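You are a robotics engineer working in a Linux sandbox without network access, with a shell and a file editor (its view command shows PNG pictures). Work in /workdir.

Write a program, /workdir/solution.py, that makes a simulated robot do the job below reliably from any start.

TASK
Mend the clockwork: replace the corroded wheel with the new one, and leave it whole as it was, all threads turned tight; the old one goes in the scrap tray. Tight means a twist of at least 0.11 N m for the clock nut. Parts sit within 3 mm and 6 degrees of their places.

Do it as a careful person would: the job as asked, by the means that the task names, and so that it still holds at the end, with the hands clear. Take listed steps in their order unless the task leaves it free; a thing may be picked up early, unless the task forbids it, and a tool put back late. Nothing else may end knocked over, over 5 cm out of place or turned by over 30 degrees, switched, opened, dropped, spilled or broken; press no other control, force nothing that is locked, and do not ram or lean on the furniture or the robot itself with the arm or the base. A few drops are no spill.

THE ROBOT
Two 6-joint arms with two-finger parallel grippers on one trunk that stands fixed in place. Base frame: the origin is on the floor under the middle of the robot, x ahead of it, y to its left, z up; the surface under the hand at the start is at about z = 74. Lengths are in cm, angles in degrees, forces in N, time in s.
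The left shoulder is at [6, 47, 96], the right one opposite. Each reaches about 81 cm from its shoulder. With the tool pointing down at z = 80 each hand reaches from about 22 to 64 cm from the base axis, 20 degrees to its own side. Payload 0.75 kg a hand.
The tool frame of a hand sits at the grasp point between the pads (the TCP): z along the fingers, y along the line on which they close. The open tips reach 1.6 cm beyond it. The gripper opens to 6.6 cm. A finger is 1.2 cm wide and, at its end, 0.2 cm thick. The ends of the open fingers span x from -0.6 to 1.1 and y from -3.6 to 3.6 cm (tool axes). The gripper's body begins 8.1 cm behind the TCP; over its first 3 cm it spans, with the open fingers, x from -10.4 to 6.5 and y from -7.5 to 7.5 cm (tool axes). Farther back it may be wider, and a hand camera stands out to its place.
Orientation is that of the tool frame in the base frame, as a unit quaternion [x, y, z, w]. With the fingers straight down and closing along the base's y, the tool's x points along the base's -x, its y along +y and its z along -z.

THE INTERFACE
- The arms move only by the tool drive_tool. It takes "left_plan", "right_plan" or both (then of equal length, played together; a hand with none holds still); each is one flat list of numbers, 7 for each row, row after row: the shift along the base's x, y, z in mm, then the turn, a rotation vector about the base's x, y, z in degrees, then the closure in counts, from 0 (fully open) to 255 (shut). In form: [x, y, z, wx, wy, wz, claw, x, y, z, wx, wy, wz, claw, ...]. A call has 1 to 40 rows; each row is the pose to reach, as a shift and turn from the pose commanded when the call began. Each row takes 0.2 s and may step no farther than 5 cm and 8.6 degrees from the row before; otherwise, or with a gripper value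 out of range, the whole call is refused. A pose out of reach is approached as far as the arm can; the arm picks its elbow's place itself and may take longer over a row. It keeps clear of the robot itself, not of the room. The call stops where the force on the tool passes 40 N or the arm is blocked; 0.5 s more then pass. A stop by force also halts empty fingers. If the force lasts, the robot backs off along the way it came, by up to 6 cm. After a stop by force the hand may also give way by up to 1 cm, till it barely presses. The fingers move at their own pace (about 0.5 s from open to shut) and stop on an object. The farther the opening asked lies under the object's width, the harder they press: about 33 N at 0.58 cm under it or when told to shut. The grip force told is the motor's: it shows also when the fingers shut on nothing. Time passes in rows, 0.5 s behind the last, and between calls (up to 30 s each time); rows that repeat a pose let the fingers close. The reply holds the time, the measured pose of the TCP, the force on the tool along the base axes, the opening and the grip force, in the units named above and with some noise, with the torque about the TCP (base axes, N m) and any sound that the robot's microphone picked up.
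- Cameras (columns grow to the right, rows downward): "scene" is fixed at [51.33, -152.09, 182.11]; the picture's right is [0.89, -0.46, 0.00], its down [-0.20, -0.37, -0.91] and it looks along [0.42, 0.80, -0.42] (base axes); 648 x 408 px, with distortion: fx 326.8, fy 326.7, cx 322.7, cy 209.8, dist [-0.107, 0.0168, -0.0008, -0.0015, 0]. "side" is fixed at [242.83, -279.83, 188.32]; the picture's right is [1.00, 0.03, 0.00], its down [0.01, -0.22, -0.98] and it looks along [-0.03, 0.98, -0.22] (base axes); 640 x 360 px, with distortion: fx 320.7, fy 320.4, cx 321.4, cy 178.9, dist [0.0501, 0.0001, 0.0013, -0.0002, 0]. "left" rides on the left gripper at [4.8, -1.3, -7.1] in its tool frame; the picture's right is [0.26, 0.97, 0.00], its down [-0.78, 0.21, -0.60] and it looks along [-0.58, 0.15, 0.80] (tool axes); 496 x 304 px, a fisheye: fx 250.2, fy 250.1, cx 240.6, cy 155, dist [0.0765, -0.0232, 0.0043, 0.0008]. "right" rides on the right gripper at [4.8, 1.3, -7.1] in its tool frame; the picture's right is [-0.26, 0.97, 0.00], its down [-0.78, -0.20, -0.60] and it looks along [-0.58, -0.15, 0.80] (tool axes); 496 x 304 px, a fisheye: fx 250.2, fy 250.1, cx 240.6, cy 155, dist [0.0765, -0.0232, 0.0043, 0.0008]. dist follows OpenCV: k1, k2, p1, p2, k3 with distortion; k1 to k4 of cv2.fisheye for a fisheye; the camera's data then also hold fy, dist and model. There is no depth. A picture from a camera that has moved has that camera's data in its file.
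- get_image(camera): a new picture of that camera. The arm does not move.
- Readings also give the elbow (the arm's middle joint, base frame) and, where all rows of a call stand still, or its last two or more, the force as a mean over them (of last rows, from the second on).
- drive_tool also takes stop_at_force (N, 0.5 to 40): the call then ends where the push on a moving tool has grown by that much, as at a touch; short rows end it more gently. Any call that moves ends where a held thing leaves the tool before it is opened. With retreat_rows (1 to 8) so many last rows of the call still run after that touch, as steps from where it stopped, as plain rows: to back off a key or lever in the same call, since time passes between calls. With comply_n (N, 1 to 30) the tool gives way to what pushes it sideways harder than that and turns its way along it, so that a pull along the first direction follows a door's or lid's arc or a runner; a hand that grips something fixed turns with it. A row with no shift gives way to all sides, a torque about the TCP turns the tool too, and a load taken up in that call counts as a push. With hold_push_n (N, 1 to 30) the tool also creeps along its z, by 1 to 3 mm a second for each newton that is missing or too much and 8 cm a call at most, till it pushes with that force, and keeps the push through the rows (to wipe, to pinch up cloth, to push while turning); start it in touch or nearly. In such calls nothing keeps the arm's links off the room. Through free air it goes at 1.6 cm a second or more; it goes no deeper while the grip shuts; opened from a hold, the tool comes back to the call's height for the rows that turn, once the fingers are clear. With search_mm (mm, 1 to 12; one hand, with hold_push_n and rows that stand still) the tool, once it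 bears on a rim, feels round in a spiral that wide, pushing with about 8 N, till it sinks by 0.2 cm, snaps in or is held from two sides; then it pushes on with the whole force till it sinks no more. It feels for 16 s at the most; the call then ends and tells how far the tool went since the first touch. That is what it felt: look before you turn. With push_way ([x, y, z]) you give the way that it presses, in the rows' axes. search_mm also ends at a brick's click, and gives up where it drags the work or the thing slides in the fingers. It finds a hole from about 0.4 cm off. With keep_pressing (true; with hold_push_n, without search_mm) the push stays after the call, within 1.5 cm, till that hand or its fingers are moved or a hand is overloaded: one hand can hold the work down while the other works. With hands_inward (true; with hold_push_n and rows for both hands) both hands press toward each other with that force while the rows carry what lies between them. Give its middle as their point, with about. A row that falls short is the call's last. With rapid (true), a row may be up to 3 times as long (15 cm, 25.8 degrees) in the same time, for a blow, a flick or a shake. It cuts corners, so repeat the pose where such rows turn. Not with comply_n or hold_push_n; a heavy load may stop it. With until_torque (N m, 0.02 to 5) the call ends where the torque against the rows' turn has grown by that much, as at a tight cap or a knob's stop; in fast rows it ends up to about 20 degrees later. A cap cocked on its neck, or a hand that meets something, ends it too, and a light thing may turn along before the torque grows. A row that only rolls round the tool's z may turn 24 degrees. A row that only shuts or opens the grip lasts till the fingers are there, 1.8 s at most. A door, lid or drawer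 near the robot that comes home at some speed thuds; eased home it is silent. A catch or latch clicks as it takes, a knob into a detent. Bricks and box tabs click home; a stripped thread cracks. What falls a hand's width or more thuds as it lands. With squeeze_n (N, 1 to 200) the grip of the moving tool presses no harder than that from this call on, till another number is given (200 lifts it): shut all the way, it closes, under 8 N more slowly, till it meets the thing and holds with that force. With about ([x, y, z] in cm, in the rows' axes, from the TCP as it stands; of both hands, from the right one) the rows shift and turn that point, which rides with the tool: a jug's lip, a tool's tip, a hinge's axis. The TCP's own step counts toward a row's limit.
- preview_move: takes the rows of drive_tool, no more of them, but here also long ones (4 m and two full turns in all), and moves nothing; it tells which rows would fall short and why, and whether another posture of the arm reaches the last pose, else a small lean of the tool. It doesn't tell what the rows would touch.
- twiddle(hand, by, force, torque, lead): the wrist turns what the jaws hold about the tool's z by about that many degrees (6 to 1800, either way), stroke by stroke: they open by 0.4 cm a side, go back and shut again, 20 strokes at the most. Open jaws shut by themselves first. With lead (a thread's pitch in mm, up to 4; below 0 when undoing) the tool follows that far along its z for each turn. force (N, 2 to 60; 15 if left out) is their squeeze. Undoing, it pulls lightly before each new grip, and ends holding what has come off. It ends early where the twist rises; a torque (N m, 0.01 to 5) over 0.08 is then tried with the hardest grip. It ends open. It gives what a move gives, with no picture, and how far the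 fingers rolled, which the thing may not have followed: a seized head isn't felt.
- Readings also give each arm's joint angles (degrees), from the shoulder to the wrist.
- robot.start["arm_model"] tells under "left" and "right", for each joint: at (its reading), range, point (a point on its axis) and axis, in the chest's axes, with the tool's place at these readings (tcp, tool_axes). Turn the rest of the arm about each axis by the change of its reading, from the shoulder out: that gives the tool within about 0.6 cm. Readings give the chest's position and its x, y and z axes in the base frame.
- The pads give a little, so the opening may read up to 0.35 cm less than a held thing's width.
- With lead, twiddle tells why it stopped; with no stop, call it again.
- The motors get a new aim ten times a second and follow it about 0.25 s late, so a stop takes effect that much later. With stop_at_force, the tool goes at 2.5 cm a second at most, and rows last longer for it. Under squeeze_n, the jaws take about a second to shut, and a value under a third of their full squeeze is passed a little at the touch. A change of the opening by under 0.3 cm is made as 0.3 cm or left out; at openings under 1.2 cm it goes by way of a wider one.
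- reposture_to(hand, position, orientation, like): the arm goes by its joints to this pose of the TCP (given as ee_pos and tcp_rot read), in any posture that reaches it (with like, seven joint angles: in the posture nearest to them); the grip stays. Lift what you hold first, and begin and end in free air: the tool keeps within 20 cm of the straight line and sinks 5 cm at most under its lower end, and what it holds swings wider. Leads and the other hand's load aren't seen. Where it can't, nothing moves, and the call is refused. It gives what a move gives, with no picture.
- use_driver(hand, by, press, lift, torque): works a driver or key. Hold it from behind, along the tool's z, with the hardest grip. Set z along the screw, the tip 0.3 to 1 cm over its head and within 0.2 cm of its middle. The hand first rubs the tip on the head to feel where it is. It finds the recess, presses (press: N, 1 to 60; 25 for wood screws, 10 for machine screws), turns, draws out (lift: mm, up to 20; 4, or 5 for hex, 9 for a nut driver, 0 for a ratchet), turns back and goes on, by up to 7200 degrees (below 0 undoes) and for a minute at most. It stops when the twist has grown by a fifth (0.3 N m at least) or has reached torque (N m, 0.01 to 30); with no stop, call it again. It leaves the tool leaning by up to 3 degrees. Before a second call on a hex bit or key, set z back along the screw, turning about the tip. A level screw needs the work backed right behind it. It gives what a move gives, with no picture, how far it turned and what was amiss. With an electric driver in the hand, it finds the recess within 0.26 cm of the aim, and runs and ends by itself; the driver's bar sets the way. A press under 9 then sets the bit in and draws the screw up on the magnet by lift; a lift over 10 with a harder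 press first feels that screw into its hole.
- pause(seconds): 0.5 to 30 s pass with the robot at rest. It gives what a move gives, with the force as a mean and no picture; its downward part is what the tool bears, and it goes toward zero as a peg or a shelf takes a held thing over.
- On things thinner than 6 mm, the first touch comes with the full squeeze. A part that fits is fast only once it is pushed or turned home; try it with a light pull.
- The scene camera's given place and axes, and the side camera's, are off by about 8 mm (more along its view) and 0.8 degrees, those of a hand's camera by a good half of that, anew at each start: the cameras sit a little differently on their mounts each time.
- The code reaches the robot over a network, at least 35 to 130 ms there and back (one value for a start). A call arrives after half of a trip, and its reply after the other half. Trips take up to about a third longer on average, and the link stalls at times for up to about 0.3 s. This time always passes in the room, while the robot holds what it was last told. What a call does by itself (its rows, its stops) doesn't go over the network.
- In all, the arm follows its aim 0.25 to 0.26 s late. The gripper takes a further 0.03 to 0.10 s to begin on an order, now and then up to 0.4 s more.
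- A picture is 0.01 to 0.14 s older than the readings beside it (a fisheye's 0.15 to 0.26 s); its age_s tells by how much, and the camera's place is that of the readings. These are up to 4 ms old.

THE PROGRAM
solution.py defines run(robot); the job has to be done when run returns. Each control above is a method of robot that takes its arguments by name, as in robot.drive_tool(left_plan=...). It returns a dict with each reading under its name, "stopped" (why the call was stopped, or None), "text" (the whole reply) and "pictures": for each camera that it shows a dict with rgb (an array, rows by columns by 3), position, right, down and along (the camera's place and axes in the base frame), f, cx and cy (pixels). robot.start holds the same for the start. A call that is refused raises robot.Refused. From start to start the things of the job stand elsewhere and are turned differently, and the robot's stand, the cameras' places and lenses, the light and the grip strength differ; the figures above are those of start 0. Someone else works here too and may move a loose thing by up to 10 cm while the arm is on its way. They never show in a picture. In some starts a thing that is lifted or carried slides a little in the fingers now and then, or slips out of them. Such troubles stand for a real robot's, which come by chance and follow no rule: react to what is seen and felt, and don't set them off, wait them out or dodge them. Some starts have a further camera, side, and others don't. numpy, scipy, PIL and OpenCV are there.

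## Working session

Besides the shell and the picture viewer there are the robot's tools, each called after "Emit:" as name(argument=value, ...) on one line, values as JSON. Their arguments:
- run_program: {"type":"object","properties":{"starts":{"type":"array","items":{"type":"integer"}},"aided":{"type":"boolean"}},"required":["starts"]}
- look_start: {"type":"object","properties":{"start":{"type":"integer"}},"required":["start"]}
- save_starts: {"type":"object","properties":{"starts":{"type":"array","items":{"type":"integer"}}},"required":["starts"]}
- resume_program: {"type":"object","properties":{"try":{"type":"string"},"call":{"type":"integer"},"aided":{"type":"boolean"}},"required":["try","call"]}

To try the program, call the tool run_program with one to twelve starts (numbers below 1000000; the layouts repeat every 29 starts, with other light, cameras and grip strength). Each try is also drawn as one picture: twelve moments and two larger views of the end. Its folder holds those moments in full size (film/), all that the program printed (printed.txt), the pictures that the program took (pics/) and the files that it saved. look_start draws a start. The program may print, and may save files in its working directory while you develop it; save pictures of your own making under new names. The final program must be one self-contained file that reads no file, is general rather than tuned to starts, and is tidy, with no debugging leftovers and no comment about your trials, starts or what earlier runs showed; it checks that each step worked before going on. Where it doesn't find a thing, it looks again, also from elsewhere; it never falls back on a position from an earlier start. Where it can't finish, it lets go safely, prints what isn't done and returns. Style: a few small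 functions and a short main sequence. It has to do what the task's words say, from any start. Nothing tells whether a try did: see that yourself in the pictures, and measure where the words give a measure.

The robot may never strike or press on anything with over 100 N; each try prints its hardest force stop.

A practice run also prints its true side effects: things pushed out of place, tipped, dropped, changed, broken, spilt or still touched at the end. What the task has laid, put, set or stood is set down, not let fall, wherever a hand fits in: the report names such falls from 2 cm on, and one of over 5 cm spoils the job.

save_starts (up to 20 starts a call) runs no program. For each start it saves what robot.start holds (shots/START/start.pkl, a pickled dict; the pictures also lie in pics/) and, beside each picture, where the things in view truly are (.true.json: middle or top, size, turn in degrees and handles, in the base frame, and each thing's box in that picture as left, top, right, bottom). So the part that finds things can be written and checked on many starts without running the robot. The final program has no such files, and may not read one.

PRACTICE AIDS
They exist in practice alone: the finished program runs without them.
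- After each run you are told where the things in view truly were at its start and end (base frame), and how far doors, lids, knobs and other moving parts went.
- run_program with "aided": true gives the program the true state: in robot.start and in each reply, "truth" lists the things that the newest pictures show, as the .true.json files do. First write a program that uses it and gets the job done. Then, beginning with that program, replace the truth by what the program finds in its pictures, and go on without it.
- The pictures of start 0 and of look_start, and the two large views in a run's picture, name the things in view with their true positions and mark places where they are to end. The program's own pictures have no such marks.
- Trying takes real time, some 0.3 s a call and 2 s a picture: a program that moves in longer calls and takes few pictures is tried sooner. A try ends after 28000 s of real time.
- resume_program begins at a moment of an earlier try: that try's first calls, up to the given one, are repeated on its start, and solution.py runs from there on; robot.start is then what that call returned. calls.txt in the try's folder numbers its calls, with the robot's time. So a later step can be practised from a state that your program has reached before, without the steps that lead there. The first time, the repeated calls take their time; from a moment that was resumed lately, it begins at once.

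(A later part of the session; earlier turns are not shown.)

View /workdir/v/m1.png

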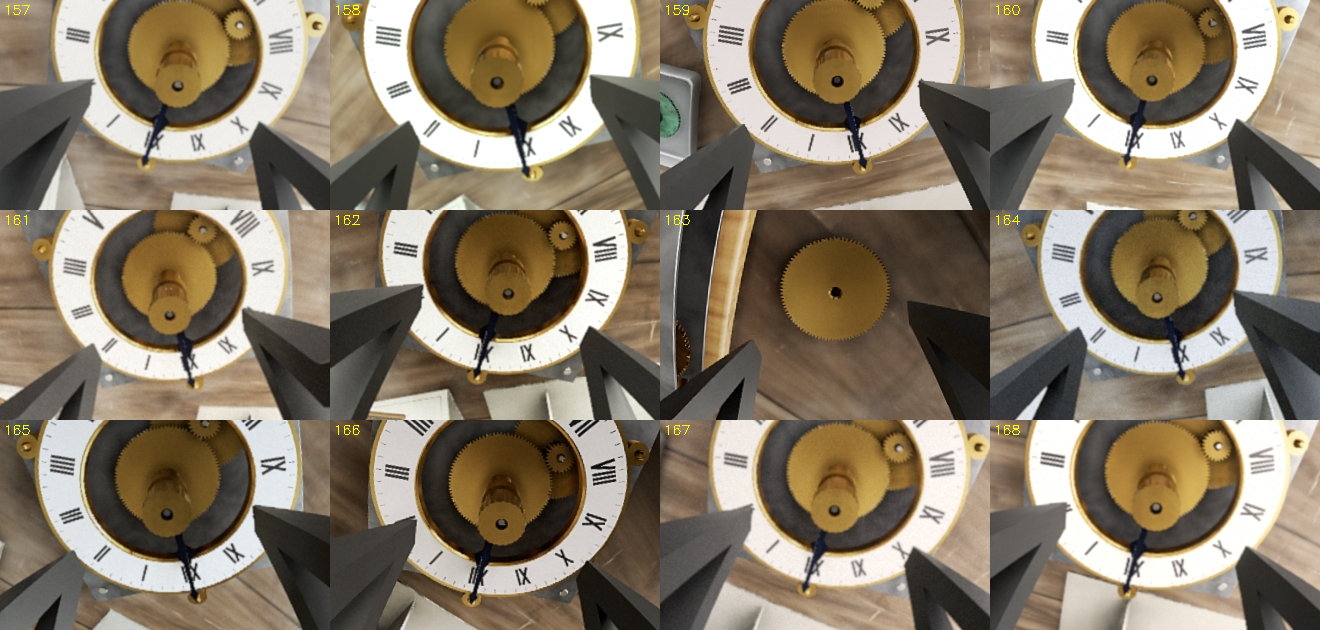

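```bash
cd /workdir && cat src/d_arm.py src/b_shapes.py
```

```text
# ---------------------------------------------------------------- moving

JOINTS = [0, 1, 3, 4, 5, 6]                             # the real joints among the seven readings
PLAY = np.array([0.31, 0.8, 0.38, 0.1, 0.1, 0.32])      # how far each joint trails its command, degrees
SPAN = 59.5                                             # usable distance from shoulder to wrist
WRIST = 20.0                                            # from the wrist to the TCP
ROLL = 165.0                                            # usable roll to either side
GIVE = 0.02                                             # how far a step of a pull yields sideways, cm for each N
CUBE = np.mgrid[-1:1:15j, -1:1:15j, -1:1:15j].reshape(3, -1).T


def within_reach(far, high):
    """Whether the wrist gets so far from the shoulder and so high over it."""
    return np.hypot(far, high) - 0.25 * np.minimum(high, 0) <= SPAN


class Arm:
    """One arm, with its measured joint offsets and camera mount, and the play in its joints."""

    def __init__(self, robot, name):
        self.robot, self.name, self.reply = robot, name, robot.start
        self.side = 1 if name == 'left' else -1
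        model, chest = robot.start['arm_model'][name], np.array(robot.start['chest position'])
        self.rest, self.pivots, self.axes = (np.array(model[key], float)[JOINTS] for key in ('at', 'point', 'axis'))
        self.signs = np.array([-self.side, 1, 1, -self.side, 1, -self.side])    # to count both arms' joints alike
        self.rest, self.pivots, self.axes = self.rest * self.signs, self.pivots + chest, self.axes * self.signs[:, None]
        self.shoulder = self.pivots[1]
        self.tool = frame(Rotation.from_matrix(np.transpose(model['tool_axes'])).as_matrix(), model['tcp'] + chest)
        right, along = (0.256 * self.side, 0.9667, 0), (-0.577, 0.1525 * self.side, 0.8024)
        axes = Rotation.from_matrix(np.transpose([right, np.cross(along, right), along]))
        self.mount = frame(axes.as_matrix(), (4.75, -1.3 * self.side, -7.1))
        self.offsets, self.slack = np.zeros(6), np.zeros(6)
        self.aim, self.claw = DOWN, 0           # the commanded orientation and closure
        self.load, self.held = None, None       # the part in the fingers, and its pose in the tool's frame
        self.snapped = False                    # whether the part last gripped was heard to snap on

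    def read(self, key):
        return self.reply[f'{self.name}_{key}']

    def angles(self):
        return np.array(self.read('joint angles'), float)[JOINTS] * self.signs

    def reading(self):
        return frame(Rotation.from_quat(self.read('tcp_rot')).as_matrix(), self.read('ee_pos'))

    def kinematics(self, angles, point=(0, 0, 0)):
        """The tool's pose at these angles, and how a point of the tool moves for a degree of each joint."""
        pose, pivots, axes = np.eye(4), [], []
        for pivot, axis, angle in zip(self.pivots, self.axes, angles - self.rest):
            pivots.append(apply(pose, pivot))
            axes.append(pose[:3, :3] @ axis)
            pose = pose @ shift(*pivot) @ turn(*axis * angle) @ shift(*-pivot)
        pose = pose @ self.tool
        return pose, np.hstack([np.radians(np.cross(axes, apply(pose, point) - pivots)), axes]).T

    def solve(self, goal, angles):
        weights = np.array([1, 1, 1, 0.2, 0.2, 0.2])
        for _ in range(30):
            pose, slopes = self.kinematics(angles)
            system = np.vstack([slopes * weights[:, None], 0.003 * np.eye(6)])
            step = np.linalg.lstsq(system, np.r_[twist(pose, goal) * weights, np.zeros(6)], rcond=None)[0]
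            angles = angles + step / max(1, abs(step).max() / 15)
            if abs(step).max() < 0.005:
                break
        return angles

    def corrected(self, angles, reading, offsets):
        return self.kinematics(angles + offsets)[0] @ inv(self.kinematics(angles)[0]) @ reading

    def pose(self):
        return self.corrected(self.angles(), self.reading(), self.offsets)

    def command(self, angles):
        """The commanded pose under which the arm, sagging, comes to these angles."""
        return self.kinematics(angles - (0, 0.5 + 1.3 * np.sin(np.radians(angles[1] + 11)), 0.25, 0, 0, 0))[0]

    def outward(self, position):
        """The direction from the shoulder to a place."""
        return bearing(np.subtract(position[:2], self.shoulder[:2]))

    def lean(self, positions):
        """How far an upright tool has to lean to reach these places."""
        far = norm(positions[..., :2] - self.shoulder[:2], axis=-1)[..., None]
        high = positions[..., 2:] - self.shoulder[2]
        leans = np.radians(np.arange(0, 45, 0.25))
        return 0.25 * (~within_reach(far - WRIST * np.sin(leans), high + WRIST * np.cos(leans))).sum(-1)

    def grasp(self, part, pitch=0.0):
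        """The tool's pose in a part's frame."""
        tips = shift(z=part.tips) @ turn(y=-pitch) @ shift(x=PADS, z=TIPS - part.bite) @ DOWN
        if part is DIAL:    # by its ring, next to six o'clock
            return turn(z=7.5 * self.side) @ shift(x=-6.42) @ turn(z=-90 * self.side) @ tips
        return tips

    def reaches(self, goal):
        wrist = apply(goal, (0, 0, -WRIST)) - self.shoulder
        return within_reach(norm(wrist[:2]), wrist[2])

    def strained(self, goal):
        """Whether a pose is out of reach, or has the wrist nearly straight."""
        wrist = apply(goal, (0, 0, -WRIST)) - self.shoulder
        forearm = turn(z=bearing(wrist)) @ turn(y=100 - 1.3 * norm(wrist[:2]))
        return not self.reaches(goal) or (inv(forearm) @ goal)[2, 2] > -0.2

    def pitch(self, part, pose, least=0):
        """How far the tool has to lean forward to lift a part from this pose."""
        return next((k for k in range(least, 45) if self.reaches(shift(z=2) @ pose @ self.grasp(part, k))), 45)

    def reachable(self, goal, point=(0, 0, 0)):
        """The goal, leaning about a point of the tool as far as the arm's length asks."""
        pivot = apply(goal, point)
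        axis = polar(0.25, self.outward(pivot) - 90)
        for _ in range(160):
            if self.reaches(goal):
                break
            goal = shift(*pivot) @ turn(*axis) @ shift(*-pivot) @ goal
        return goal

    def drive(self, rows, **options):
        """Play rows of shift (cm) and turn; tells whether they ran to their end."""
        before = self.angles()
        plan = [float(value) for row in rows for value in (*10 * np.array(row[:3]), *row[3:], self.claw)]
        self.reply = self.robot.drive_tool(**{f'{self.name}_plan': plan}, **options)
        self.aim = turn(*rows[-1][3:]) @ self.aim
        self.snapped |= 'heard: snap' in self.reply['text']
        self.snapped &= 'heard: pop' not in self.reply['text']
        if self.reply['stopped']:
            self.aim = self.reading()
        elif 'out of reach' in self.reply['text']:
            self.aim = self.command(self.angles())
        went = self.angles() - before
        self.slack = np.where(abs(went) > 0.25, np.sign(went) * PLAY, self.slack)
        if self.load and self.read('gripper_width') < self.load.width - 0.6:
            part, self.load = self.load, None
            raise Lost(part, self.pose() @ self.held)
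        return not self.reply['stopped']

    def course(self, goal):
        """The joints' readings, and how far they have to turn to bring the tool to a pose."""
        start = self.solve(self.reading(), self.angles())
        true = start + self.offsets
        seed = true + np.eye(6)[5] * -wrap(heading(goal) - heading(self.pose()))
        end = self.solve(self.kinematics(true)[0] @ inv(self.pose()) @ self.reachable(goal), seed) - self.offsets
        end[5] = np.clip(wrap(end[5]), -ROLL, ROLL)
        return start, np.where(abs(end - start) > (0.05, 0.1, 0.1, 0.2, 0.1, 0.15), end - start, 0)

    def move(self, goal):
        """Go straight to a pose, leading each joint by its play."""
        start, way = self.course(goal)
        lead = np.where(way != 0, np.sign(way) * PLAY, self.slack)
        first, last = self.kinematics(start)[0], self.kinematics(start + way)[0]
        turned = max(norm(self.kinematics(start + part * way)[1][3:] @ way) for part in (0, 0.5, 1))
        count = int(max(norm(twist(first, last)[:3]) / 3.5, turned / 7)) + 1
        path = [self.command(start + self.slack)]
        for part in np.linspace(0, 1, count + 1):
            bow = (first + part * (last - first) - self.kinematics(start + part * way)[0])[:3, 3]
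            path.append(shift(*bow) @ self.command(start + lead + part * way))
        path.append(path[-1])
        for begin in range(0, count + 2, 24):
            if not self.drive([twist(path[begin], pose) for pose in path[begin + 1:begin + 25]]):
                return False
        went = self.solve(self.reading(), self.angles()) - start
        self.slack = np.where(abs(went) > 0.08, np.sign(went) * PLAY, np.clip(lead + way - went, -PLAY, PLAY))
        self.aim = turn(*0.4 * twist(self.aim, self.command(start + went + self.slack))[3:]) @ self.aim
        return True

    def nudge(self, error, point, rolling):
        """One small step: the shift that, through the joints' play, best takes out the error at a point."""
        before, error = self.angles(), np.r_[np.clip(error[:3], -1.2, 1.2), np.clip(error[3:], -5, 5)]
        joints = inv(self.kinematics(before + self.slack)[1])[:, :3]
        slopes = self.kinematics(before + self.offsets, point)[1]
        weights, best = np.array([1, 1, 0.4, 0.02, 0.02, 0.01]), error[:3]
        for spread in (1, 0.25, 0.06):
            shifts = best + spread * CUBE
            leads = self.slack + shifts @ joints.T
            ways = leads - np.clip(leads, -PLAY, PLAY)
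            if rolling:
                ways[:, 5] = ways[:, 0] - error[5]
            costs = (((ways @ slopes.T - error) * weights) ** 2).sum(1) + 0.002 * ((shifts - error[:3]) ** 2).sum(1)
            best, lead, way = (values[costs.argmin()] for values in (shifts, leads, ways))
        roll = way[5] + np.sign(way[5]) * PLAY[5] - lead[5] if rolling and abs(way[5]) > 0.08 else 0
        lead[5] += roll
        self.drive([np.r_[best, roll * self.aim[:3, 2]]])
        went = self.angles() - before
        self.slack = np.where(abs(went) > 0.05, np.sign(went) * PLAY, np.clip(lead, -PLAY, PLAY))

    def error(self, goal, point=(0, 0, 0)):
        return twist(self.pose() @ shift(*point), goal @ shift(*point))

    def servo(self, goal, near=0.1, level=0.25, point=(0, 0, 0), turned=None):
        """Close in on a pose till a point of the tool is near it and level with it, and turned like it."""
        goal = self.reachable(goal, point)
        for attempt in range(12):
            error = self.error(goal, point)
            error[2] *= abs(error[2]) > level
            askew = norm(error[3:]) > (1.8 if attempt < 5 else 4)
            if norm(error[:2]) < near and not error[2] and abs(error[5]) < (turned or 9) and not askew:
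                return
            if askew and attempt < 8 or norm(error[:3]) > 1.5:
                self.move(goal)
            else:
                self.nudge(error, point, bool(turned))
            if self.reply['stopped']:
                return

    def slide(self, goal, point=(0, 0, 0), force=7.0, guided=0.0):
        """Go straight up or down to a goal, unless held back with this force; gives the way that is left.

        The tool steers for the goal, but over the last `guided` cm it lets the work guide it; going up, it also
        yields to side forces there, which would jam the load on its post.
        """
        goal = self.reachable(goal, point)
        way = self.error(goal, point)[2]
        sense = np.sign(way)
        for count in range(int(abs(way) / 0.1) + 8):
            error = self.error(goal, point)
            if sense * error[2] < 0.06 or count and -sense * self.read('ft_force')[2] > force:
                break
            step, free = np.array([0, 0, sense * min(0.25, abs(error[2])), 0, 0, 0]), abs(error[2]) > guided
            if free or not count:
                self.nudge(step + free * error * (1, 1, 0, 0, 0, 1), point, True)
            else:
                read, true = (self.kinematics(self.angles() + offsets)[1] for offsets in (0, self.offsets))
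                step[:2] = GIVE * (sense > 0) * np.array(self.read('ft_force')[:2])
                self.drive([read @ np.linalg.solve(true, step)])
        return sense * self.error(goal, point)[2]

    def feel(self):
        """Feel round on a rim till the load sinks in."""
        self.drive([np.zeros(6)] * 2, hold_push_n=2, search_mm=4, push_way=[0, 0, -1])

    def roll(self, angle, rise=0.0, centre=0.0, **options):
        """Turn clockwise, as seen from above, about a point on the tool's x."""
        count, lever = int(abs(angle) / (8 if centre else 20)) + 1, centre * self.aim[:3, 0]
        rows = [np.r_[0, 0, rise, angle * self.aim[:3, 2]] * min(1, k / count) for k in range(1, count + 2)]
        self.drive([row + np.r_[lever - apply(turn(*row[3:]), lever), 0, 0, 0] for row in rows], **options)

    def grip(self, width, rows=3):
        self.claw = round(np.interp(width, (0, 1, 1.9, 3.5, 5, 6.6), (255, 220, 180, 120, 60, 0)))
        self.drive([np.zeros(6)] * rows)
        return self.read('gripper_width')

    def picture(self):
        return self.robot.get_image(camera=self.name)['pictures'][self.name]

    def look(self):
        view = View(self.picture(), self.pose(), self.mount)
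        for sign in (1, -1):
            view.hide(apply(view.tool, finger_hull(self.read('gripper_width'), sign)))
        if self.load:
            self.see_load(view)
        return view

    def reach(self, goal):
        self.slide(goal)
        self.servo(goal, near=0.25, level=1)

    def grab(self, part, pose, turned=0):
        """Shut the fingers on a part at this pose, with the grip turned by so much; tells whether they hold it."""
        held = inv(self.pose()) @ pose @ turn(z=turned)
        if abs(self.grip(0) - part.width) > 0.4:
            return False
        held = shift(y=-(held @ self.grasp(part))[1, 3]) @ held
        self.load, self.held, self.snapped = part, held if part.marks is None else held @ turn(z=-turned), False
        return True

    def draw_up(self, force):
        """Lift the load off its post, unless it holds there with this force; tells whether it came."""
        part, pose = self.load, self.pose() @ self.held
        if part is DIAL:        # it jams on its pins unless it is level, and held at one side it sags
            level = shift(z=tilt(pose) / 8) @ shift(*pose[:3, 3]) @ turn(z=heading(pose))
            self.move(level @ inv(self.held) @ shift(z=1) @ turn(x=-4 * self.side) @ shift(z=-1))
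        start = self.pose()
        if self.slide(shift(z=part.entry + 0.6 + part.radius / 5) @ start, force=force, guided=9) < 0.1:
            return True
        self.slide(start, guided=9)
        return False

    def ease(self):
        self.nudge(np.array([0, 0, 0.1, 0, 0, 0]), (0, 0, 0), False)

    def let_go(self):
        """Ease the push, open the fingers a little and draw them clear."""
        part, self.load = self.load, None
        self.ease()
        self.grip(max(self.read('gripper_width'), part.width if part else 0) + 1.5)
        self.move(self.pose() @ shift(z=-3))

    def see_load(self, view):
        """Measure how the part sits in the fingers, then leave it out of the view."""
        part, pose = self.load, view.tool @ self.held
        pads = view.tool @ shift(x=PADS, z=1)
        if part is DIAL:
            pose, share = settle([view], part, pose, pads, (0.5, 0.2, 0.4, 5, 3, 4), np.arange(-12, 12, 0.5),
                                 (16, 12, 8, 5, 3, 2), 0.15)
        else:
            pose, _ = search([view], part.outline, pose, 0.72, 0.08,
                             allowed=lambda places: abs(apply(inv(view.tool), places)[:, 1]) < 0.12)
            pose, share = settle([view], part, pose, pads, (0.4, 0.06, 0.2, 1, 3, 3), np.arange(-30, 30, 0.5))
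        if share > 0.5:
            self.held = inv(view.tool) @ pose
        radii, heights = (4.85, 8.1) if part is DIAL else (0, part.radius), (0, min(part.height, 1.5))
        for angle in range(0, 360, 15):
            sector = [polar(radius, angle + step, z) for radius in radii for step in (0, 15) for z in heights]
            view.hide(apply(view.tool @ self.held, sector))

    def measure_mount(self, least):
        """Find how the camera sits from the fingers at three openings, if so much of their edges shows."""
        sights = []
        for width in (1.5, 3.5, 6.6):
            edges = finger_edges(self.grip(width, 4), self.side)
            sights.append((View(self.picture(), DOWN, self.mount), edges))
        guesses = [search([sights[-1][0]], edges, shift(z=z) @ DOWN, 1.2, 0.1)[0] for z in np.arange(-1, 1.1, 0.4)]
        fits = [fit(sights, guess, DOWN @ self.mount, (1, 1, 1, 1.5, 1.5, 1.5), (10, 7, 5, 3, 2, 2))
                for guess in guesses]
        tool, share = max(fits, key=lambda result: result[1])
        if share > least:
            self.mount = inv(tool) @ DOWN @ self.mount
        return share > least
# ---------------------------------------------------------------- what things look like
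# An outline has one row for each piece of edge: its middle, its run, the colour that is stronger on its
# left, and how much lower it shows when its outer side faces the camera (nan: it does not show then).

LIGHT, WHITE, COOL, BLUED = np.ones(3) / 3, np.array([0, 0, 1.0]), np.array([-1.0, 0, 1]), np.array([-0.9, -0.3, 0.5])
BRASS, GREEN, GREY = np.array([0, 1, -1.15]), np.array([-1.0, 1, 0]), np.array([-1.8, 0, 1.4])
PINS = [polar(8.6, angle, 10.1) for angle in (0, 125, 235)]     # the tops of the pins that hold the dial


def chain(corners, colour, drop=0.0):
    corners = np.asarray(corners, float)
    runs = np.diff(corners, axis=0)
    return np.c_[corners[:-1] + runs / 2, runs, np.tile([*colour, drop], (len(runs), 1))]


def line(start, end, colour, count, drop=0.0):
    return chain(np.linspace(start, end, count + 1), colour, drop)


def ring(radius, z, colour, count, drop=0.0, centre=(0, 0, 0), arc=(0, 360)):
    radius /= np.cos(np.radians(arc[1] - arc[0]) / count / 2)
    return chain([polar(radius, angle, z) + centre for angle in np.linspace(*arc, count + 1)], colour, drop)


def box(x, y, z, colour, count, drop=0.0):
    corners = [(x, -y, z), (x, y, z), (-x, y, z), (-x, -y, z), (x, -y, z)]
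    return np.vstack([line(a, b, colour, count, drop) for a, b in zip(corners, corners[1:])])


def moved(outline, pose):
    return np.c_[apply(pose, outline[:, :3]), outline[:, 3:6] @ pose[:3, :3].T, outline[:, 6:]]


def bar(start, end, z, count, angle=0.0, colour=BLUED):
    """Both sides of a dark bar along a radius; start and end are (radius, half width)."""
    (r0, w0), (r1, w1) = start, end
    sides = line((r0, -w0, z), (r1, -w1, z), colour, count), line((r1, w1, z), (r0, w0, z), colour, count)
    return moved(np.vstack(sides), turn(z=angle))


def stump(radius, start, end, z, count):
    """The flanks and the far end of a brass cylinder that lies along y."""
    arch = chain([(x, end, z + rise) for x, rise, _ in (polar(radius, angle) for angle in range(30, 151, 24))], BRASS)
    arch[:, 9] = 2 * (arch[:, 2] - z)
    return np.vstack([line((radius, start, z), (radius, end, z), BRASS, count), arch,
                      line((-radius, end, z), (-radius, start, z), BRASS, count)])


def dial_marks():
    """The flanks of the numerals and the three eyes: what tells how the dial is turned."""
    marks = []
    for hour, numeral in enumerate('XII I II III IIII V VI VII VIII IX X XI'.split()):
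        half = sum(0.14 if letter == 'I' else 0.35 for letter in numeral) - 0.06
        flanks = bar((5.6, half), (6.9, half), 0.9, 3, -30 * hour, -LIGHT)
        marks.append(flanks[np.repeat([numeral[-1] == 'I', numeral[0] == 'I'], 3)])
    for angle in map(bearing, PINS):
        marks.append(ring(0.74, 0.75, BRASS, 10, 0.75, polar(8.6, angle), (angle - 100, angle + 100)))
    return np.vstack(marks)


def finger_edges(width, side):
    """The edges of the two fingers, in the tool's frame; the near finger hides its own when nearly shut."""
    edges = []
    for sign in (1, -1):
        tip = np.array([-0.324, sign * (width / 2 + 0.004), TIPS])
        back = tip + (0.983, sign * 0.183, 0)
        front = np.array([-2.19, sign * 0.604, -6])
        flank = np.array([0.78, sign * 1.78, -4])
        runs = [(back + flank, back + 0.03 * flank, 24)]
        if sign == side or width > 3.2:
            runs += [(tip + 0.03 * front, tip + front, 30), (tip + (0.7, 0, 0), tip + (0.19, 0, 0), 8)]
        edges += [line(*(a, b)[::sign], GREY, count) for a, b, count in runs]
    return np.vstack(edges)


def finger_hull(width, sign):
    """Points all over a finger, in the tool's frame."""
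    slices = [*np.linspace((TIPS, -0.35, 0.66, 0, 0.2), (-3, -2, 1.6, 0.46, 2.25), 7),
              (-4.6, -2.6, 2.4, 0.6, 3), (-6.3, -2, 2.6, 0.7, 3.4)]
    return [(x, sign * (width / 2 + y), z) for z, *xs, y0, y1 in slices for x in np.linspace(*xs, 4) for y in (y0, y1)]


def underside(count):
    """A grid of points under the gripper's body and its camera, in the tool's frame."""
    return [(x, y, -8.1 + 0.6 * max(0, x - 3) * (abs(y) < 4))
            for x in np.linspace(-10.4, 6.5, count) for y in np.linspace(-7.5, 7.5, count)]


def gripper_hull(width):
    return finger_hull(width, 1) + finger_hull(width, -1) + underside(13)


@dataclass(eq=False)
class Part:
    name: str
    outline: np.ndarray
    solid: list                 # upright cylinders that fill it: x, y, top, radius
    radius: float
    height: float
    seat: tuple = None          # its foot on the clock
    entry: float = 0.0          # how far over the seat it meets its post
    tips: float = 0.0           # how far over its foot the fingertips hold it
    width: float = 0.0          # its width in the grip
    marks: np.ndarray = None    # the outline that tells how it is turned
    blade: float = 0.0          # the length of a clock hand
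    bite: float = 0.0           # how far the fingertips reach past the point at which they hold it
    touch: float = 4.5          # the force, in N, by which it is felt to bear on something
    slant: float = 0.0          # how far it may rest tilted after a fall
    grips: tuple = tuple(range(0, 360, 15))     # by how much the grip may be turned
    upright: 'Part' = None      # of a part that has toppled: the same on its foot
    on_side: bool = False       # whether it lies on its side rather than its head


def hand_solid(radius, length):
    return [(0, 0, 1, radius)] + [(x, 0, 0.2, 0.5) for x in np.linspace(1.5, length - 0.5, 7)]


def small_wheel(name, colour):
    outline = np.vstack([ring(3.08, 0.3, colour, 40, 0.3), ring(0.24, 1.7, -LIGHT, 10)])
    return Part(name, outline, [(0, 0, 0.3, 3.1), (0, 0, 1.7, 0.85)], 3.1, 1.7, (-2.97, 2.97, 6.8), 1.9, 0.6, 1.5,
                slant=28)


def toppled(part):
    """A part on its head; the nut or a clock hand also on its side, with its foot toward y."""
    radius = part.radius
    if radius > 2:      # a wheel that stands on its pinion is taken across its rim
        outline = np.vstack([moved(part.outline[:40], shift(z=1.4)), part.outline[40:]])
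        return [replace(part, outline=outline, solid=[(0, 0, 1.7, 3.1)], tips=1.55, bite=0.7, width=6.1, upright=part)]
    body = stump(radius, 0, 0.52, radius, 2)
    on_head = replace(part, slant=0, upright=part)
    on_side = replace(on_head, outline=np.vstack([body, moved(body, turn(z=180))]), solid=[(0, 0, 2 * radius, radius)],
                      height=2 * radius, tips=0.6, width=part.height, grips=(0, 180), on_side=True)
    if not part.blade:
        on_head.outline = np.vstack([ring(radius, 1.1, BRASS, 28, 1.1), part.outline[28:]])
        head, collar = np.delete(on_side.outline, [3, 4, 5], 0), stump(0.65, 0.55, 0.97, radius, 1)
        on_side.outline = on_side.marks = np.vstack([head, collar])
        return [on_head, on_side]
    on_head.marks, on_head.grips = moved(part.marks, shift(z=0.83)), (0, 30, 150, 180, 210, 330)
    edge = moved(bar((1.4, 0.12), (part.marks[:, 0].max(), 0.12), 0, 8), turn(y=6))
    return [on_head] + [replace(on_side, marks=moved(edge, shift(0, 0.41, radius) @ turn(z=way)), blade=blade)
                        for way, blade in ((0, part.blade), (180, -part.blade))]


NEW_WHEEL, OLD_WHEEL = small_wheel('new wheel', BRASS), small_wheel('corroded wheel', GREEN)
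HOUR_WHEEL = Part('hour wheel', np.vstack([ring(3.3, 0.4, BRASS, 40, 0.4), ring(0.42, 3.6, -LIGHT, 10)]),
                  [(0, 0, 0.4, 3.3), (0, 0, 3.6, 0.75)], 3.3, 3.6, (0, 0, 7.5), 6.1, 1.9, 1.45, slant=28)
DIAL = Part('dial ring', np.vstack([ring(7.75, 0.9, WHITE, 90), ring(5.1, 0.9, -WHITE, 60)]),
            [(*polar(6.45, angle, 0.9), 1.6) for angle in range(0, 360, 15)] + [(*pin[:2], 0.8, 0.75) for pin in PINS],
            9.3, 0.9, (0, 0, 8.8), 1.3, 0.05, 3.0, dial_marks(), touch=7, slant=28)
HOUR_HAND = Part('hour hand', np.vstack([ring(1.03, 1, BRASS, 28, 0.95), ring(0.63, 1, -LIGHT, 14)]),
                 hand_solid(1.03, 5.8), 1.05, 1, (0, 0, 10.2), 3.4, 0.35, 2.0,
                 np.vstack([bar((1.4, 0.175), (3.6, 0.175), 0.17, 6), bar((4.25, 0.51), (5.1, 0.17), 0.17, 4)]), 5.8)
MINUTE_HAND = Part('minute hand', np.vstack([ring(0.845, 1, BRASS, 28, 1), box(0.28, 0.28, 1, -LIGHT, 2)]),
                   hand_solid(0.85, 7.5), 0.85, 1, (0, 0, 11.3), 2.3, 0.35, 1.66,
                   np.vstack([bar((1.3, 0.2), (6.3, 0.14), 0.17, 12), bar((6.7, 0.28), (7.3, 0.07), 0.17, 3)]), 7.5)
NUT = Part('clock nut', np.vstack([ring(1.05, 1.5, BRASS, 28, 1.15), ring(0.25, 1.5, -LIGHT, 10)]),
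           [(0, 0, 1.5, 1.05)], 1.05, 1.5, (0, 0, 12.8), 0.8, 0.45, 2.05, slant=46)
FRONT = NUT, MINUTE_HAND, HOUR_HAND, DIAL, HOUR_WHEEL     # what lies over the corroded wheel, from the top down
TOPPLED = {part: toppled(part) for part in (NUT, MINUTE_HAND, HOUR_HAND, NEW_WHEEL, OLD_WHEEL)}
RIM = box(6.5, 5.5, 2.4, COOL, 6, 2.4)
TRAY = Part('scrap tray', RIM, [(*point, 1) for point in RIM[:, :3]], 8.5, 2.4)
POSTS = [(0, 0, 13.6, 0.4), (*NEW_WHEEL.seat[:2], 8.6, 0.25)] + [(*pin, 0.5) for pin in PINS]
PLATE = np.vstack([box(9.62, 9.62, 6.48, COOL, 30)]
                  + [ring(0.375, 6.65, LIGHT, 10, centre=polar(11.77, angle)) for angle in range(45, 360, 90)])
```

```bash
cd /workdir && cat src/e_table.py src/f_bench.py src/z_main.py; cat x12.py
```

```text
# ---------------------------------------------------------------- the table
# Places on the table are complex numbers here, x + iy.

CELLS = np.arange(10, 85)[:, None] + 1j * np.arange(-75, 76)
TRUNK = CELLS.real < 16
TURNS = np.exp(1j * np.radians(np.arange(0, 360, 15)))
BODY = np.array(underside(5))


def spot_of(pose):
    return pose[0, 3] + 1j * pose[1, 3]


def points_at(spots, z=TABLE):
    return np.stack(np.broadcast_arrays(np.real(spots), np.imag(spots), z), -1)


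def lies_flat(pose):
    return pose[2, 3] < TABLE + 0.9 and tilt(pose) < 3


def cells_in(pose, x, y):
    return (abs(apply(inv(pose), points_at(CELLS))[..., :2]) < (x, y)).all(-1)


def wood_cells(view, clock):
    """The cells that show the colour of the table round the clock."""
    pixels = view.pixels(points_at(CELLS))
    red, green, blue = np.moveaxis(cv2.GaussianBlur(view.colours(pixels), (0, 0), 0.6), -1, 0)
    warmth, shown = (red - blue) / (red + blue + 20), view.shows(pixels)
    away = CELLS - spot_of(clock)
    sample = shown & (abs(abs(away) - 23) < 7) & (abs(away.real) < 13)
    if sample.sum() < 30:
        return np.zeros_like(shown)
    return shown & (warmth > np.median(warmth[sample]) - 0.065) & (green < 1.5 * np.median(green[sample]))


def distance_to(cells, spots):
    """How far places are from a set of cells (below zero inside it)."""
    field = distance_transform_edt(~cells) - distance_transform_edt(cells)
    spots = spots - CELLS[0, 0]
    return map_coordinates(field, [spots.real, spots.imag], order=1, mode='nearest') - 0.5


class Table:
    """Where the table is bare, where the loose things lie, and the room kept for those that are to come."""

    def __init__(self):
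        self.clock, self.places, self.kept = np.eye(4), {}, {}
        self.wood = np.zeros(CELLS.shape, bool)

    def standing(self):
        """The cells behind the clock that are neither bare nor the tray: things stand there."""
        tray = cells_in(self.places[TRAY], 8, 7) if TRAY in self.places else False
        return binary_opening(~(self.wood | tray) & (CELLS.real > self.clock[0, 3] + 12), np.ones((3, 5)))

    def apart(self, spots, but):
        """How far places are from the clock and from the loose things other than those named."""
        gaps = [distance_to(cells_in(self.clock, 11.5, 11.5), spots)]
        for part, pose in {**self.kept, **self.places}.items():
            if part not in but:
                gaps += [abs(spots - complex(*apply(pose, (x, 0, 0))[:2])) - part.radius
                         for x in np.linspace(0, part.blade, 3)]
        return np.min(gaps, 0)

    def in_the_way(self, part):
        """Whether a loose part lies on something, or in the room kept for the dial."""
        if part not in self.places:
            return False
        gap = abs(spot_of(self.places[part]) - spot_of(self.kept[DIAL])) - DIAL.radius - part.radius
        return not lies_flat(self.places[part]) or DIAL not in self.places and gap < 0.5

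    def elbow_room(self, tips, ahead, outward, lean, height):
        """How far the gripper's body stays from the clock, with its fingertips so high and leaning outward."""
        way = np.exp(1j * np.angle(outward))[..., None]
        body = ahead[:, None] * (BODY @ (-1, 1j, 0)) / way
        leaning = (body.real + 1j * (TIPS - BODY[:, 2])) * np.exp(1j * np.radians(lean))[..., None]     # out and up
        spots, heights = tips[..., None] + way * (leaning.real + 1j * body.imag), leaning.imag + height
        from_posts = abs(spots - spot_of(self.clock)) - np.where(heights < 10.2, 9, 2)
        return np.where(heights < 7.3, distance_to(cells_in(self.clock, 9.6, 9.6), spots), from_posts).min(-1)

    def awkwardness(self, arm, part, spots, beside=True):
        """For each place and turn of a part, how badly a hand gets at it; beside the clock, that is in its way too."""
        grasp = arm.grasp(part) @ DOWN
        tcp, ahead = spots[:, None] + TURNS * spot_of(grasp), TURNS * np.exp(1j * np.radians(heading(grasp)))
        outward, lean = tcp - complex(*arm.shoulder[:2]), arm.lean(points_at(tcp, TABLE + 3))
        room = distance_to(self.standing() | TRUNK, tcp[..., None] + ahead[:, None] * (BODY @ (-1, 1j, 0))).min(-1)
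        if beside:
            room = np.minimum(room, self.elbow_room(tcp, ahead, outward, lean, part.tips))
        roll = np.degrees(abs(np.angle(ahead / outward)))
        lean += arm.lean(points_at(spots, TABLE + 4))[:, None]
        cramped = np.maximum(0, 1.5 - room) + np.maximum(0, 25 - tcp.real) + np.maximum(0, 27 - abs(outward))
        return 10 * cramped + lean * (0.3 + lean / 20 + roll / 30) + roll / 60 + 100 * (roll > 140)

    def facing(self, arm, part, pose):
        """A round part's pose, turned the way in which a hand gets at it best."""
        best = self.awkwardness(arm, part, np.array([spot_of(pose)]))[0].argmin()
        return shift(*pose[:3, 3]) @ turn(z=np.degrees(np.angle(TURNS[best])))

    def best_place(self, part, arms, turned=0, but=()):
        """The best bare place for a part that these arms get at, also with a grip turned by so much, and its cost."""
        spots = CELLS[self.wood & (CELLS.real < self.clock[0, 3] + 14)]
        body = spots[:, None, None] + TURNS[:, None] * np.linspace(0, part.blade, 3)
        gap = np.minimum(self.apart(body, [part, part.upright, *but]), distance_to(self.standing(), body)) - part.radius
        gap = np.minimum(gap, distance_to(~self.wood, body) - min(part.radius, 4.5)).min(-1)
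        spots, gap = spots[gap.max(1) > 0.5], gap[gap.max(1) > 0.5]
        if not len(spots):
            return None, np.inf
        cost = 6 * np.maximum(0, 2.8 - gap) + 0.1 * abs(spots - spot_of(self.clock))[:, None]
        cost += 0.3 * np.maximum(0, spots.real - self.clock[0, 3] - 3)[:, None]
        for arm in arms:
            awkward = self.awkwardness(arm, part, spots)
            both = np.maximum(awkward, np.roll(awkward, -turned // 15, 1))
            cost += awkward.min(1, keepdims=True) if part.marks is None else both
        where, way = np.unravel_index(cost.argmin(), cost.shape)
        return flat(points_at(spots[where]), np.degrees(np.angle(TURNS[way]))), cost.min()

    def free_place(self, part, arms, turned=0, but=()):
        place, cost = self.best_place(part, arms, turned, but)
        if cost > 150:
            raise Trouble(f'there is no room for the {part.name}')
        return place
# ---------------------------------------------------------------- finding things

# Places of the tool for measuring an arm against the clock: ahead, to the left and up from it, and turned by.
FAR_VIEWS = ((-10, 0, 26, 0), (-17, 0, 19, 0), (-12, 10, 22, -35), (-12, -10, 22, 35))
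NEAR_VIEWS = ((-3, 0, 20, -70), (-3, 0, 20, 70), (-3, 0, 20, 0))
MIDDLE = shift(z=9)
LEVELS = (0, 1.5, 3, 5, 6.6, 7.8, 9.7, 11.5)  # the heights at which a fallen part is looked for
HAUNTS = np.array([0, -14, 19j, -19j, -10 + 32j, -10 - 32j, 10])    # and where, from the clock
# Where each hand looks over its half of the table, in a first round and in a second.
LOOKOUTS = ((45, 33), (28, 14), (28, 35)), ((40, 14), (36, 26), (38, 48))


def unshaded(outline, eye, radius, z):
    """The part of an outline that a level disc about the z axis does not hide from the eye."""
    points = outline[:, :3]
    crossing = points + (eye - points) * (z - points[:, 2:]) / (eye[2] - points[:, 2:])
    return outline[norm(crossing[:, :2], axis=1) > radius]


def shapes(part):
    return [part, *TOPPLED.get(part, ())]


def levelled(clock):
    return flat(apply(clock @ MIDDLE, (0, 0, 0)), heading(clock))


def raised(pose, height=CARRY):
    return shift(z=max(0, height - pose[2, 3])) @ pose


class Bench:
    """The two arms and all that they have seen of the table."""

    def __init__(self, robot):
        self.arms = [Arm(robot, 'left'), Arm(robot, 'right')]
        self.clock, self.fitted = np.eye(4), {*FRONT, OLD_WHEEL}    # where the clock is, and the parts on it
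        self.sightings, self.table, self.busy = [], Table(), None
        self.worker, self.helper = self.arms

    def headroom(self, points, margin, but=None):
        """How far points are over whatever stands within a margin of them, one part left out."""
        bodies = [(self.clock, POSTS)] + [(self.clock @ shift(*part.seat), part.solid) for part in self.fitted - {but}]
        bodies += [(pose, part.solid) for part, pose in self.table.places.items() if part not in {but, *self.fitted}]
        side = abs(apply(inv(self.clock), points)[:, :2]).max(1) - margin
        tops = TABLE + np.select([side < 9.6, side < 11.5], [6.5, 2])
        for pose, solid in bodies:
            for *top, radius in solid:
                x, y, z = apply(pose, top)
                tops = np.maximum(tops, z * (norm(points[:, :2] - (x, y), axis=1) < radius + margin))
        return points[:, 2] - tops

    def lowest(self, arm, pose):
        """The least height at which the tool and its load clear the clock and whatever lies on the table."""
        load = [polar(radius, angle) + (x, y, 0) for x, y, _, radius in arm.load.solid for angle in range(0, 360, 30)]
        points = apply(pose, np.vstack([apply(arm.held, load), BODY]))
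        return pose[2, 3] - min(self.headroom(points, 2.2, arm.load).min() - 1.2, points[:, 2].min() - TABLE - 4.2)

    def low_way(self, arm, goal):
        """The corners of a way on which a load is carried no higher than need be."""
        (start, way), here = arm.course(goal), arm.pose()
        poses = [frame(arm.kinematics(start + arm.offsets + t * way)[0][:3, :3], (here + t * (goal - here))[:3, 3])
                 for t in np.linspace(0, 1, 40)]
        heights = np.array([self.lowest(arm, pose) for pose in poses])
        heights = np.minimum(np.maximum.accumulate(heights), np.maximum.accumulate(heights[::-1])[::-1])
        corners = cv2.approxPolyDP(np.float32(list(enumerate(heights))), 0.5, False)[:, 0]
        return [shift(z=height - poses[int(k)][2, 3]) @ poses[int(k)] for k, height in corners]

    def travel(self, arm, goal):
        """Go to a pose, over all that is in the way if it is far, with the other arm drawn back."""
        if self.busy not in (arm, None):
            self.rest(self.busy)
        self.busy = arm
        for _ in range(2):
            way, corners = arm.error(goal), []
            if norm(way[:2]) > 3 or norm(way[3:]) > 25:
                corners = self.low_way(arm, goal) if arm.load else [raised(arm.pose()), raised(goal)]
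            ahead = (pose for pose in corners if norm(arm.error(pose) / (1, 1, 1, 5, 5, 5)) > 0.6)
            if all(map(arm.move, ahead)) and arm.move(goal):
                return
            away = polar(4, bearing((arm.pose() - self.clock)[:, 3]))   # it may be caught on the clock
            arm.move(shift(*away) @ arm.pose())
        raise Trouble(f'the {arm.name} arm was stopped on its way')

    def overlook(self, arm, x, y):
        self.travel(arm, flat((x, y * arm.side)) @ shift(z=28) @ DOWN)
        if arm.claw and not arm.load:
            arm.grip(6.6)

    def rest(self, arm):
        self.overlook(arm, 28, 35)
        self.busy = None

    def clock_outline(self, view):
        if HOUR_WHEEL not in self.fitted:
            return PLATE
        if DIAL not in self.fitted:
            return np.vstack([PLATE, moved(HOUR_WHEEL.outline[:40], shift(*HOUR_WHEEL.seat))])
        eye = apply(inv(self.clock), view.eye[:3, 3])
        plate = unshaded(unshaded(PLATE, eye, 8.3, 9.7), eye, 8.3, 8.8)
        return np.vstack([plate, moved(np.vstack([DIAL.outline, DIAL.marks]), shift(*DIAL.seat))])

    def find_clock(self, arm):
        """Look for the clock from above: by its dial, or by its plate while the dial is off."""
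        face, marks = moved(DIAL.outline, shift(*DIAL.seat)), moved(DIAL.marks, shift(*DIAL.seat))
        for place in (36, 4), (30, -6), (40, 20), (28, 14):
            self.overlook(arm, *place)
            view = arm.look()
            around = flat(view.tool[:3, 3] + (8, 0, 0), heading(self.clock))
            if DIAL in self.fitted:
                clock, _ = search([view], face[::4], around, 22, 0.5)
                clock, _ = fit([(view, face)], clock, clock @ MIDDLE, (2, 2, 2, 3, 3, 0.01), (10, 8, 5, 3, 2))
                clock, score = search([view], np.vstack([PLATE[:120:3], marks]), clock, 0, 0.2, range(360))
            else:
                clock, score = search([view], PLATE[::3], around, 22, 0.5, range(-42, 43, 3))
            if score > 0.5:
                self.clock = self.table.clock = levelled(clock)
                return
        raise Trouble('the clock was not found')

    def calibrate(self, arm, viewpoints):
        """Look at the clock from several places; fit its place and all joint offsets to what is seen."""
        for ahead, left, up, yaw in viewpoints:
            middle = self.clock[:3, 3]
            short = max(0, norm((middle - arm.shoulder)[:2]) - 58)
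            lean = np.degrees(np.arctan2(short, up))
            place = flat(middle, arm.outward(middle)) @ shift(ahead - short, left, up)
            self.travel(arm, place @ turn(y=-lean) @ turn(z=yaw) @ DOWN)
            view = arm.look()
            outline = self.clock_outline(view)
            clock, _ = search([view], outline[::5], self.clock, 6, 0.4, (-6, -3, 0, 3, 6))
            clock, share = fit([(view, outline)], clock, clock @ MIDDLE, (2, 2, 2, 4, 4, 4), (10, 8, 5, 3, 2, 2))
            if share > 0.5:
                self.sightings.append((arm, arm.angles(), arm.reading(), inv(view.tool) @ clock @ MIDDLE))
                self.adjust()
        if sum(sighting[0] is arm for sighting in self.sightings) < 2:
            raise Trouble(f'the {arm.name} hand does not see the clock')

    def adjust(self):
        def misses(guess):
            middle, offsets = flat(guess, guess[2]) @ MIDDLE, dict(zip(self.arms, guess[3:].reshape(2, 6)))
            errors = [twist(middle, arm.corrected(angles, reading, offsets[arm]) @ seen)
                      for arm, angles, reading, seen in self.sightings]
            return np.r_[np.ravel(np.divide(errors, (0.07, 0.07, 0.07, 0.25, 0.25, 0.2))), guess[3:] / 2]

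        guess = np.r_[self.clock[:2, 3], heading(self.clock), self.arms[0].offsets, self.arms[1].offsets]
        guess = least_squares(misses, guess, loss='soft_l1').x
        self.clock = flat(guess, guess[2])
        self.arms[0].offsets, self.arms[1].offsets = guess[3:].reshape(2, 6)

    def measure_camera(self, arm):
        for least, y, yaw in (0.7, 20, 0), (0.68, 30, 70), (0.65, 30, -70), (0.6, 20, 140), (0.5, 20, 0):
            self.travel(arm, flat((33, y * arm.side), -yaw * arm.side) @ shift(z=28) @ DOWN)
            if arm.measure_mount(least):
                return
        raise Trouble(f'the {arm.name} camera does not show its fingers')

    def measure_arms(self):
        """Calibrate both arms on the clock and give the work to the one that reaches it better."""
        for arm in self.arms:
            self.rest(arm)
        for arm in self.arms:
            self.measure_camera(arm)
            if not self.sightings:
                self.find_clock(arm)
            self.calibrate(arm, FAR_VIEWS)
        self.worker, self.helper = sorted(self.arms, key=lambda arm: norm(self.clock[:3, 3] - arm.shoulder))
        self.calibrate(self.worker, NEAR_VIEWS)
        self.table.clock = self.clock

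    def see_clock(self, arm):
        """Measure the load and the clock from where the hand is; gives the view, if the clock is where it was."""
        view, before, doubt = arm.look(), levelled(self.clock), (0.5, 0.5, 0.1, 0.15, 0.15, 0.3)
        clock, share = fit([(view, self.clock_outline(view))], before, before @ MIDDLE, doubt)
        if share > 0.5:
            self.clock = clock
            return view

    def vacant(self, part):
        """A test for places: whether a part can lie there, or something else stands there already."""
        def test(points):
            on_post = part.radius > 2 and norm((points - apply(self.clock, part.seat))[:, :2], axis=1) < 1
            return (self.headroom(points, min(0.6 * part.radius, 1.5), part) > -0.7) | on_post

        return test if part.radius < 4 else None

    def sight(self, view, part, around, span, step):
        """Search a view for a loose thing; gives how well it matches, and its pose."""
        yaws = range(0, 180, 15) if part is TRAY else (0,)
        pose, score = search([view], part.outline, around, span, step, yaws, self.vacant(part))
        if score < (0.88 if part is TRAY else 0.7):
            return 0, around
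        doubt = 1, 1, 0.01 if part is TRAY else 0.1 * min(part.radius, 3), 0.2, 0.2, 10
        pose, share = settle([view], part, pose, pose, doubt, np.arange(0, 360, 0.75))
        return (score, pose) if share > 0.5 or part is TRAY else (0, around)

    def circle(self, around, back, height):
        """Views of a place from three sides, from as near this height over it as there is room for."""
        arm, views = self.nearest(around), []
        for yaw in 90, 0, -90:
            pose = shift(*around) @ turn(z=arm.outward(around) + yaw) @ shift(x=-back, z=height) @ DOWN
            hull = apply(arm.reachable(pose), gripper_hull(6.6))
            hemmed_in = distance_to(self.table.standing(), hull @ (1, 1j, 0)).min() < 1
            self.travel(arm, raised(pose) if hemmed_in else shift(z=max(0, 3 - self.headroom(hull, 2).min())) @ pose)
            arm.grip(6.6)
            views.append(arm.look())
        return views

    def sightlines(self, views, shape, height):
        """The ways to see a shape at this height: as it shows or gilded, without what the clock's plate hides."""
        if height < TABLE + 4:
            views = [view.without(apply(self.clock, PLATE[:, :3])) for view in views]
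        gilded = [view.gilded() for view in views]
        return [gilded] if shape.on_side else [views, gilded] if shape in (NEW_WHEEL, HOUR_WHEEL) else [views]

    def matches(self, views, shape, around, span, levels):
        """The likeliest poses of one shape of a part, near a place and at these levels over it, with their scores."""
        wide, vacant = shape.radius > 2, self.vacant(shape)
        yaws = range(0, 180 if shape.blade else 360, 20) if shape.on_side else (0,)
        leans = [np.eye(4)] + [turn(*polar(shape.slant, way)) for way in range(0, 360, 45) if shape.slant]
        sketch, step = shape.outline[::len(shape.outline) // 60 + 1], np.clip(shape.radius / 4, 0.3, 0.9)
        guesses = [(seen, *search(seen, sketch, shift(*around) @ shift(z=z) @ lean, span, step, yaws, vacant))
                   for z in levels for seen in self.sightlines(views, shape, around[2] + z) for lean in leans]
        outline = shape.outline if wide or shape.marks is None else np.vstack([shape.outline, shape.marks])
        for seen, guess, _ in sorted(guesses, key=lambda found: -found[2])[:24 if wide else 8]:
            pose, share = settle(seen, shape, guess, guess, (1, 1, 1, 10, 10, 10), range(360),
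                                 (12, 8, 6) * wide + (4, 3, 2, 2), 0.18 if wide else 0.3)
            yield share * search(seen, outline, pose, 0, 0.15, allowed=vacant)[1], shape, pose

    def hunt(self, views, part, around, span, levels):
        """The best match for a part, upright, tilted or toppled: its score, shape and pose."""
        finds = [found for shape in shapes(part) for found in self.matches(views, shape, around, span, levels)]
        return max(finds, key=lambda found: found[0])

    def survey(self, parts):
        """Look over the whole table for where it is bare and where these things lie."""
        scores = dict.fromkeys(parts, 0)
        for lookouts in LOOKOUTS:
            for arm, place in product((self.worker, self.helper), lookouts):
                self.overlook(arm, *place)
                view = arm.look()
                self.table.wood |= wood_cells(view, self.clock)
                for part in parts:
                    step = np.clip(part.radius / 6, 0.25, 1)
                    score, pose = self.sight(view, part, flat(view.tool[:3, 3] + (14, 0, 0)), 26, step)
                    if score > scores[part]:
                        scores[part], self.table.places[part] = score, pose
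            if all(scores.values()):
                return
        raise Trouble(f'the {min(scores, key=scores.get).name} was not found')

    def nearest(self, position):
        return min(self.arms, key=lambda arm: norm(position - arm.shoulder))

    def look_for(self, part, last):
        """Look for a part round where it was last, then round the clock; gives the shape in which it lies there."""
        for shape in shapes(part):
            self.table.places.pop(shape, None)
        for around in points_at([spot_of(last), *spot_of(self.clock) + HAUNTS]):
            score, _, pose = self.hunt(self.circle(around, 7, CARRY - TABLE), part, around, 14, LEVELS)
            if score < 0.18:
                continue
            views = self.circle(pose[:3, 3], 0, 5 + part.radius)
            score, shape, pose = self.hunt(views, part, pose[:3, 3], 2, np.linspace(-1.4, 1.4, 8))
            if score > (0.18 if part is DIAL else 0.35):
                level = pose[2, 3] < TABLE + 0.9 and tilt(pose) * part.radius < 15
                self.table.places[shape] = flat(pose[:3, 3], heading(pose)) if level else pose
                return shape

    def see_tray(self):
        tray = self.table.places[TRAY]
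        arm = self.nearest(tray[:3, 3])
        self.travel(arm, flat(tray[:2, 3], arm.outward(tray[:2, 3])) @ shift(x=-8, z=24) @ DOWN)
        arm.grip(6.6)
        score, self.table.places[TRAY] = self.sight(arm.look(), TRAY, tray, 12, 0.75)
        if not score:
            self.survey([TRAY])

STEPS = {'measure the arms': Mender.measure_arms,
         'make room on the table': Mender.make_room,
         'take off the nut, the hands, the dial and the hour wheel': Mender.strip,
         'put the corroded wheel in the tray': Mender.scrap,
         'fit the new wheel': Mender.fit_wheel,
         'put the front back and tighten the nut': Mender.rebuild,
         'set the minute hand to twelve': Mender.set_minute_hand}


def run(robot):
    mender, left = Mender(robot), list(STEPS)
    try:
        for name, step in STEPS.items():
            mender.attempt(step)
            left.remove(name)
        print('The clock is mended.')
    except (Trouble, robot.Refused) as trouble:
        print(f'Stopped: {trouble}. Not done: {"; ".join(left)}.')
    mender.withdraw()
import sys; sys.path.insert(0,'/workdir')
import dev
from dev import *
def begin(robot):
    install(); P[0]=p=Proxy(robot); B[0]=b=pickle.load(open('/workdir/runs/084_start163/state_make_room.pkl','rb'))[2]; b.stage=0
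    for a in b.arms: a.robot=p; a.reply=robot.start; a.aim=a.command(a.angles()); a.claw=0
    b.fitted=set(); b.busy=b.arms[1]; t=b.table
    t.places.update({MINUTE_HAND:flat((32.6,-34.2),16)@shift(x=-3.3),HOUR_HAND:flat((28.5,-28.7),44)@shift(x=-2.3),NUT:flat((34.6,-39.1)),
        HOUR_WHEEL:flat((31.5,-55.1)),DIAL:flat((31.3,-55.7),-90)@shift(x=-0.7),OLD_WHEEL:flat((46.9,-41.1))@shift(z=0.4)})
    b.fell=(NEW_WHEEL,flat((36,-4))@shift(z=9))
    let_go,grab=Arm.let_go,Arm.grab
    def lg(a):
        a.picture(); print('  release at',a.pose()[:3,3],'tilt',tilt(a.pose()@DOWN),'F',a.read('ft_force'),a.angles()); let_go(a); a.picture()
    def gb(a,*r):
        a.picture(); print('  grab at',a.pose()[:3,3],'tilt',tilt(a.pose()@DOWN),'F',a.read('ft_force'),a.angles()); ok=grab(a,*r); a.picture(); return ok
    Arm.let_go,Arm.grab=lg,gb
    return b,None
dev.begin=begin
def run(robot): LIMIT[0]=500; staged(robot,stages=[('fit',Mender.fit_wheel)])
```

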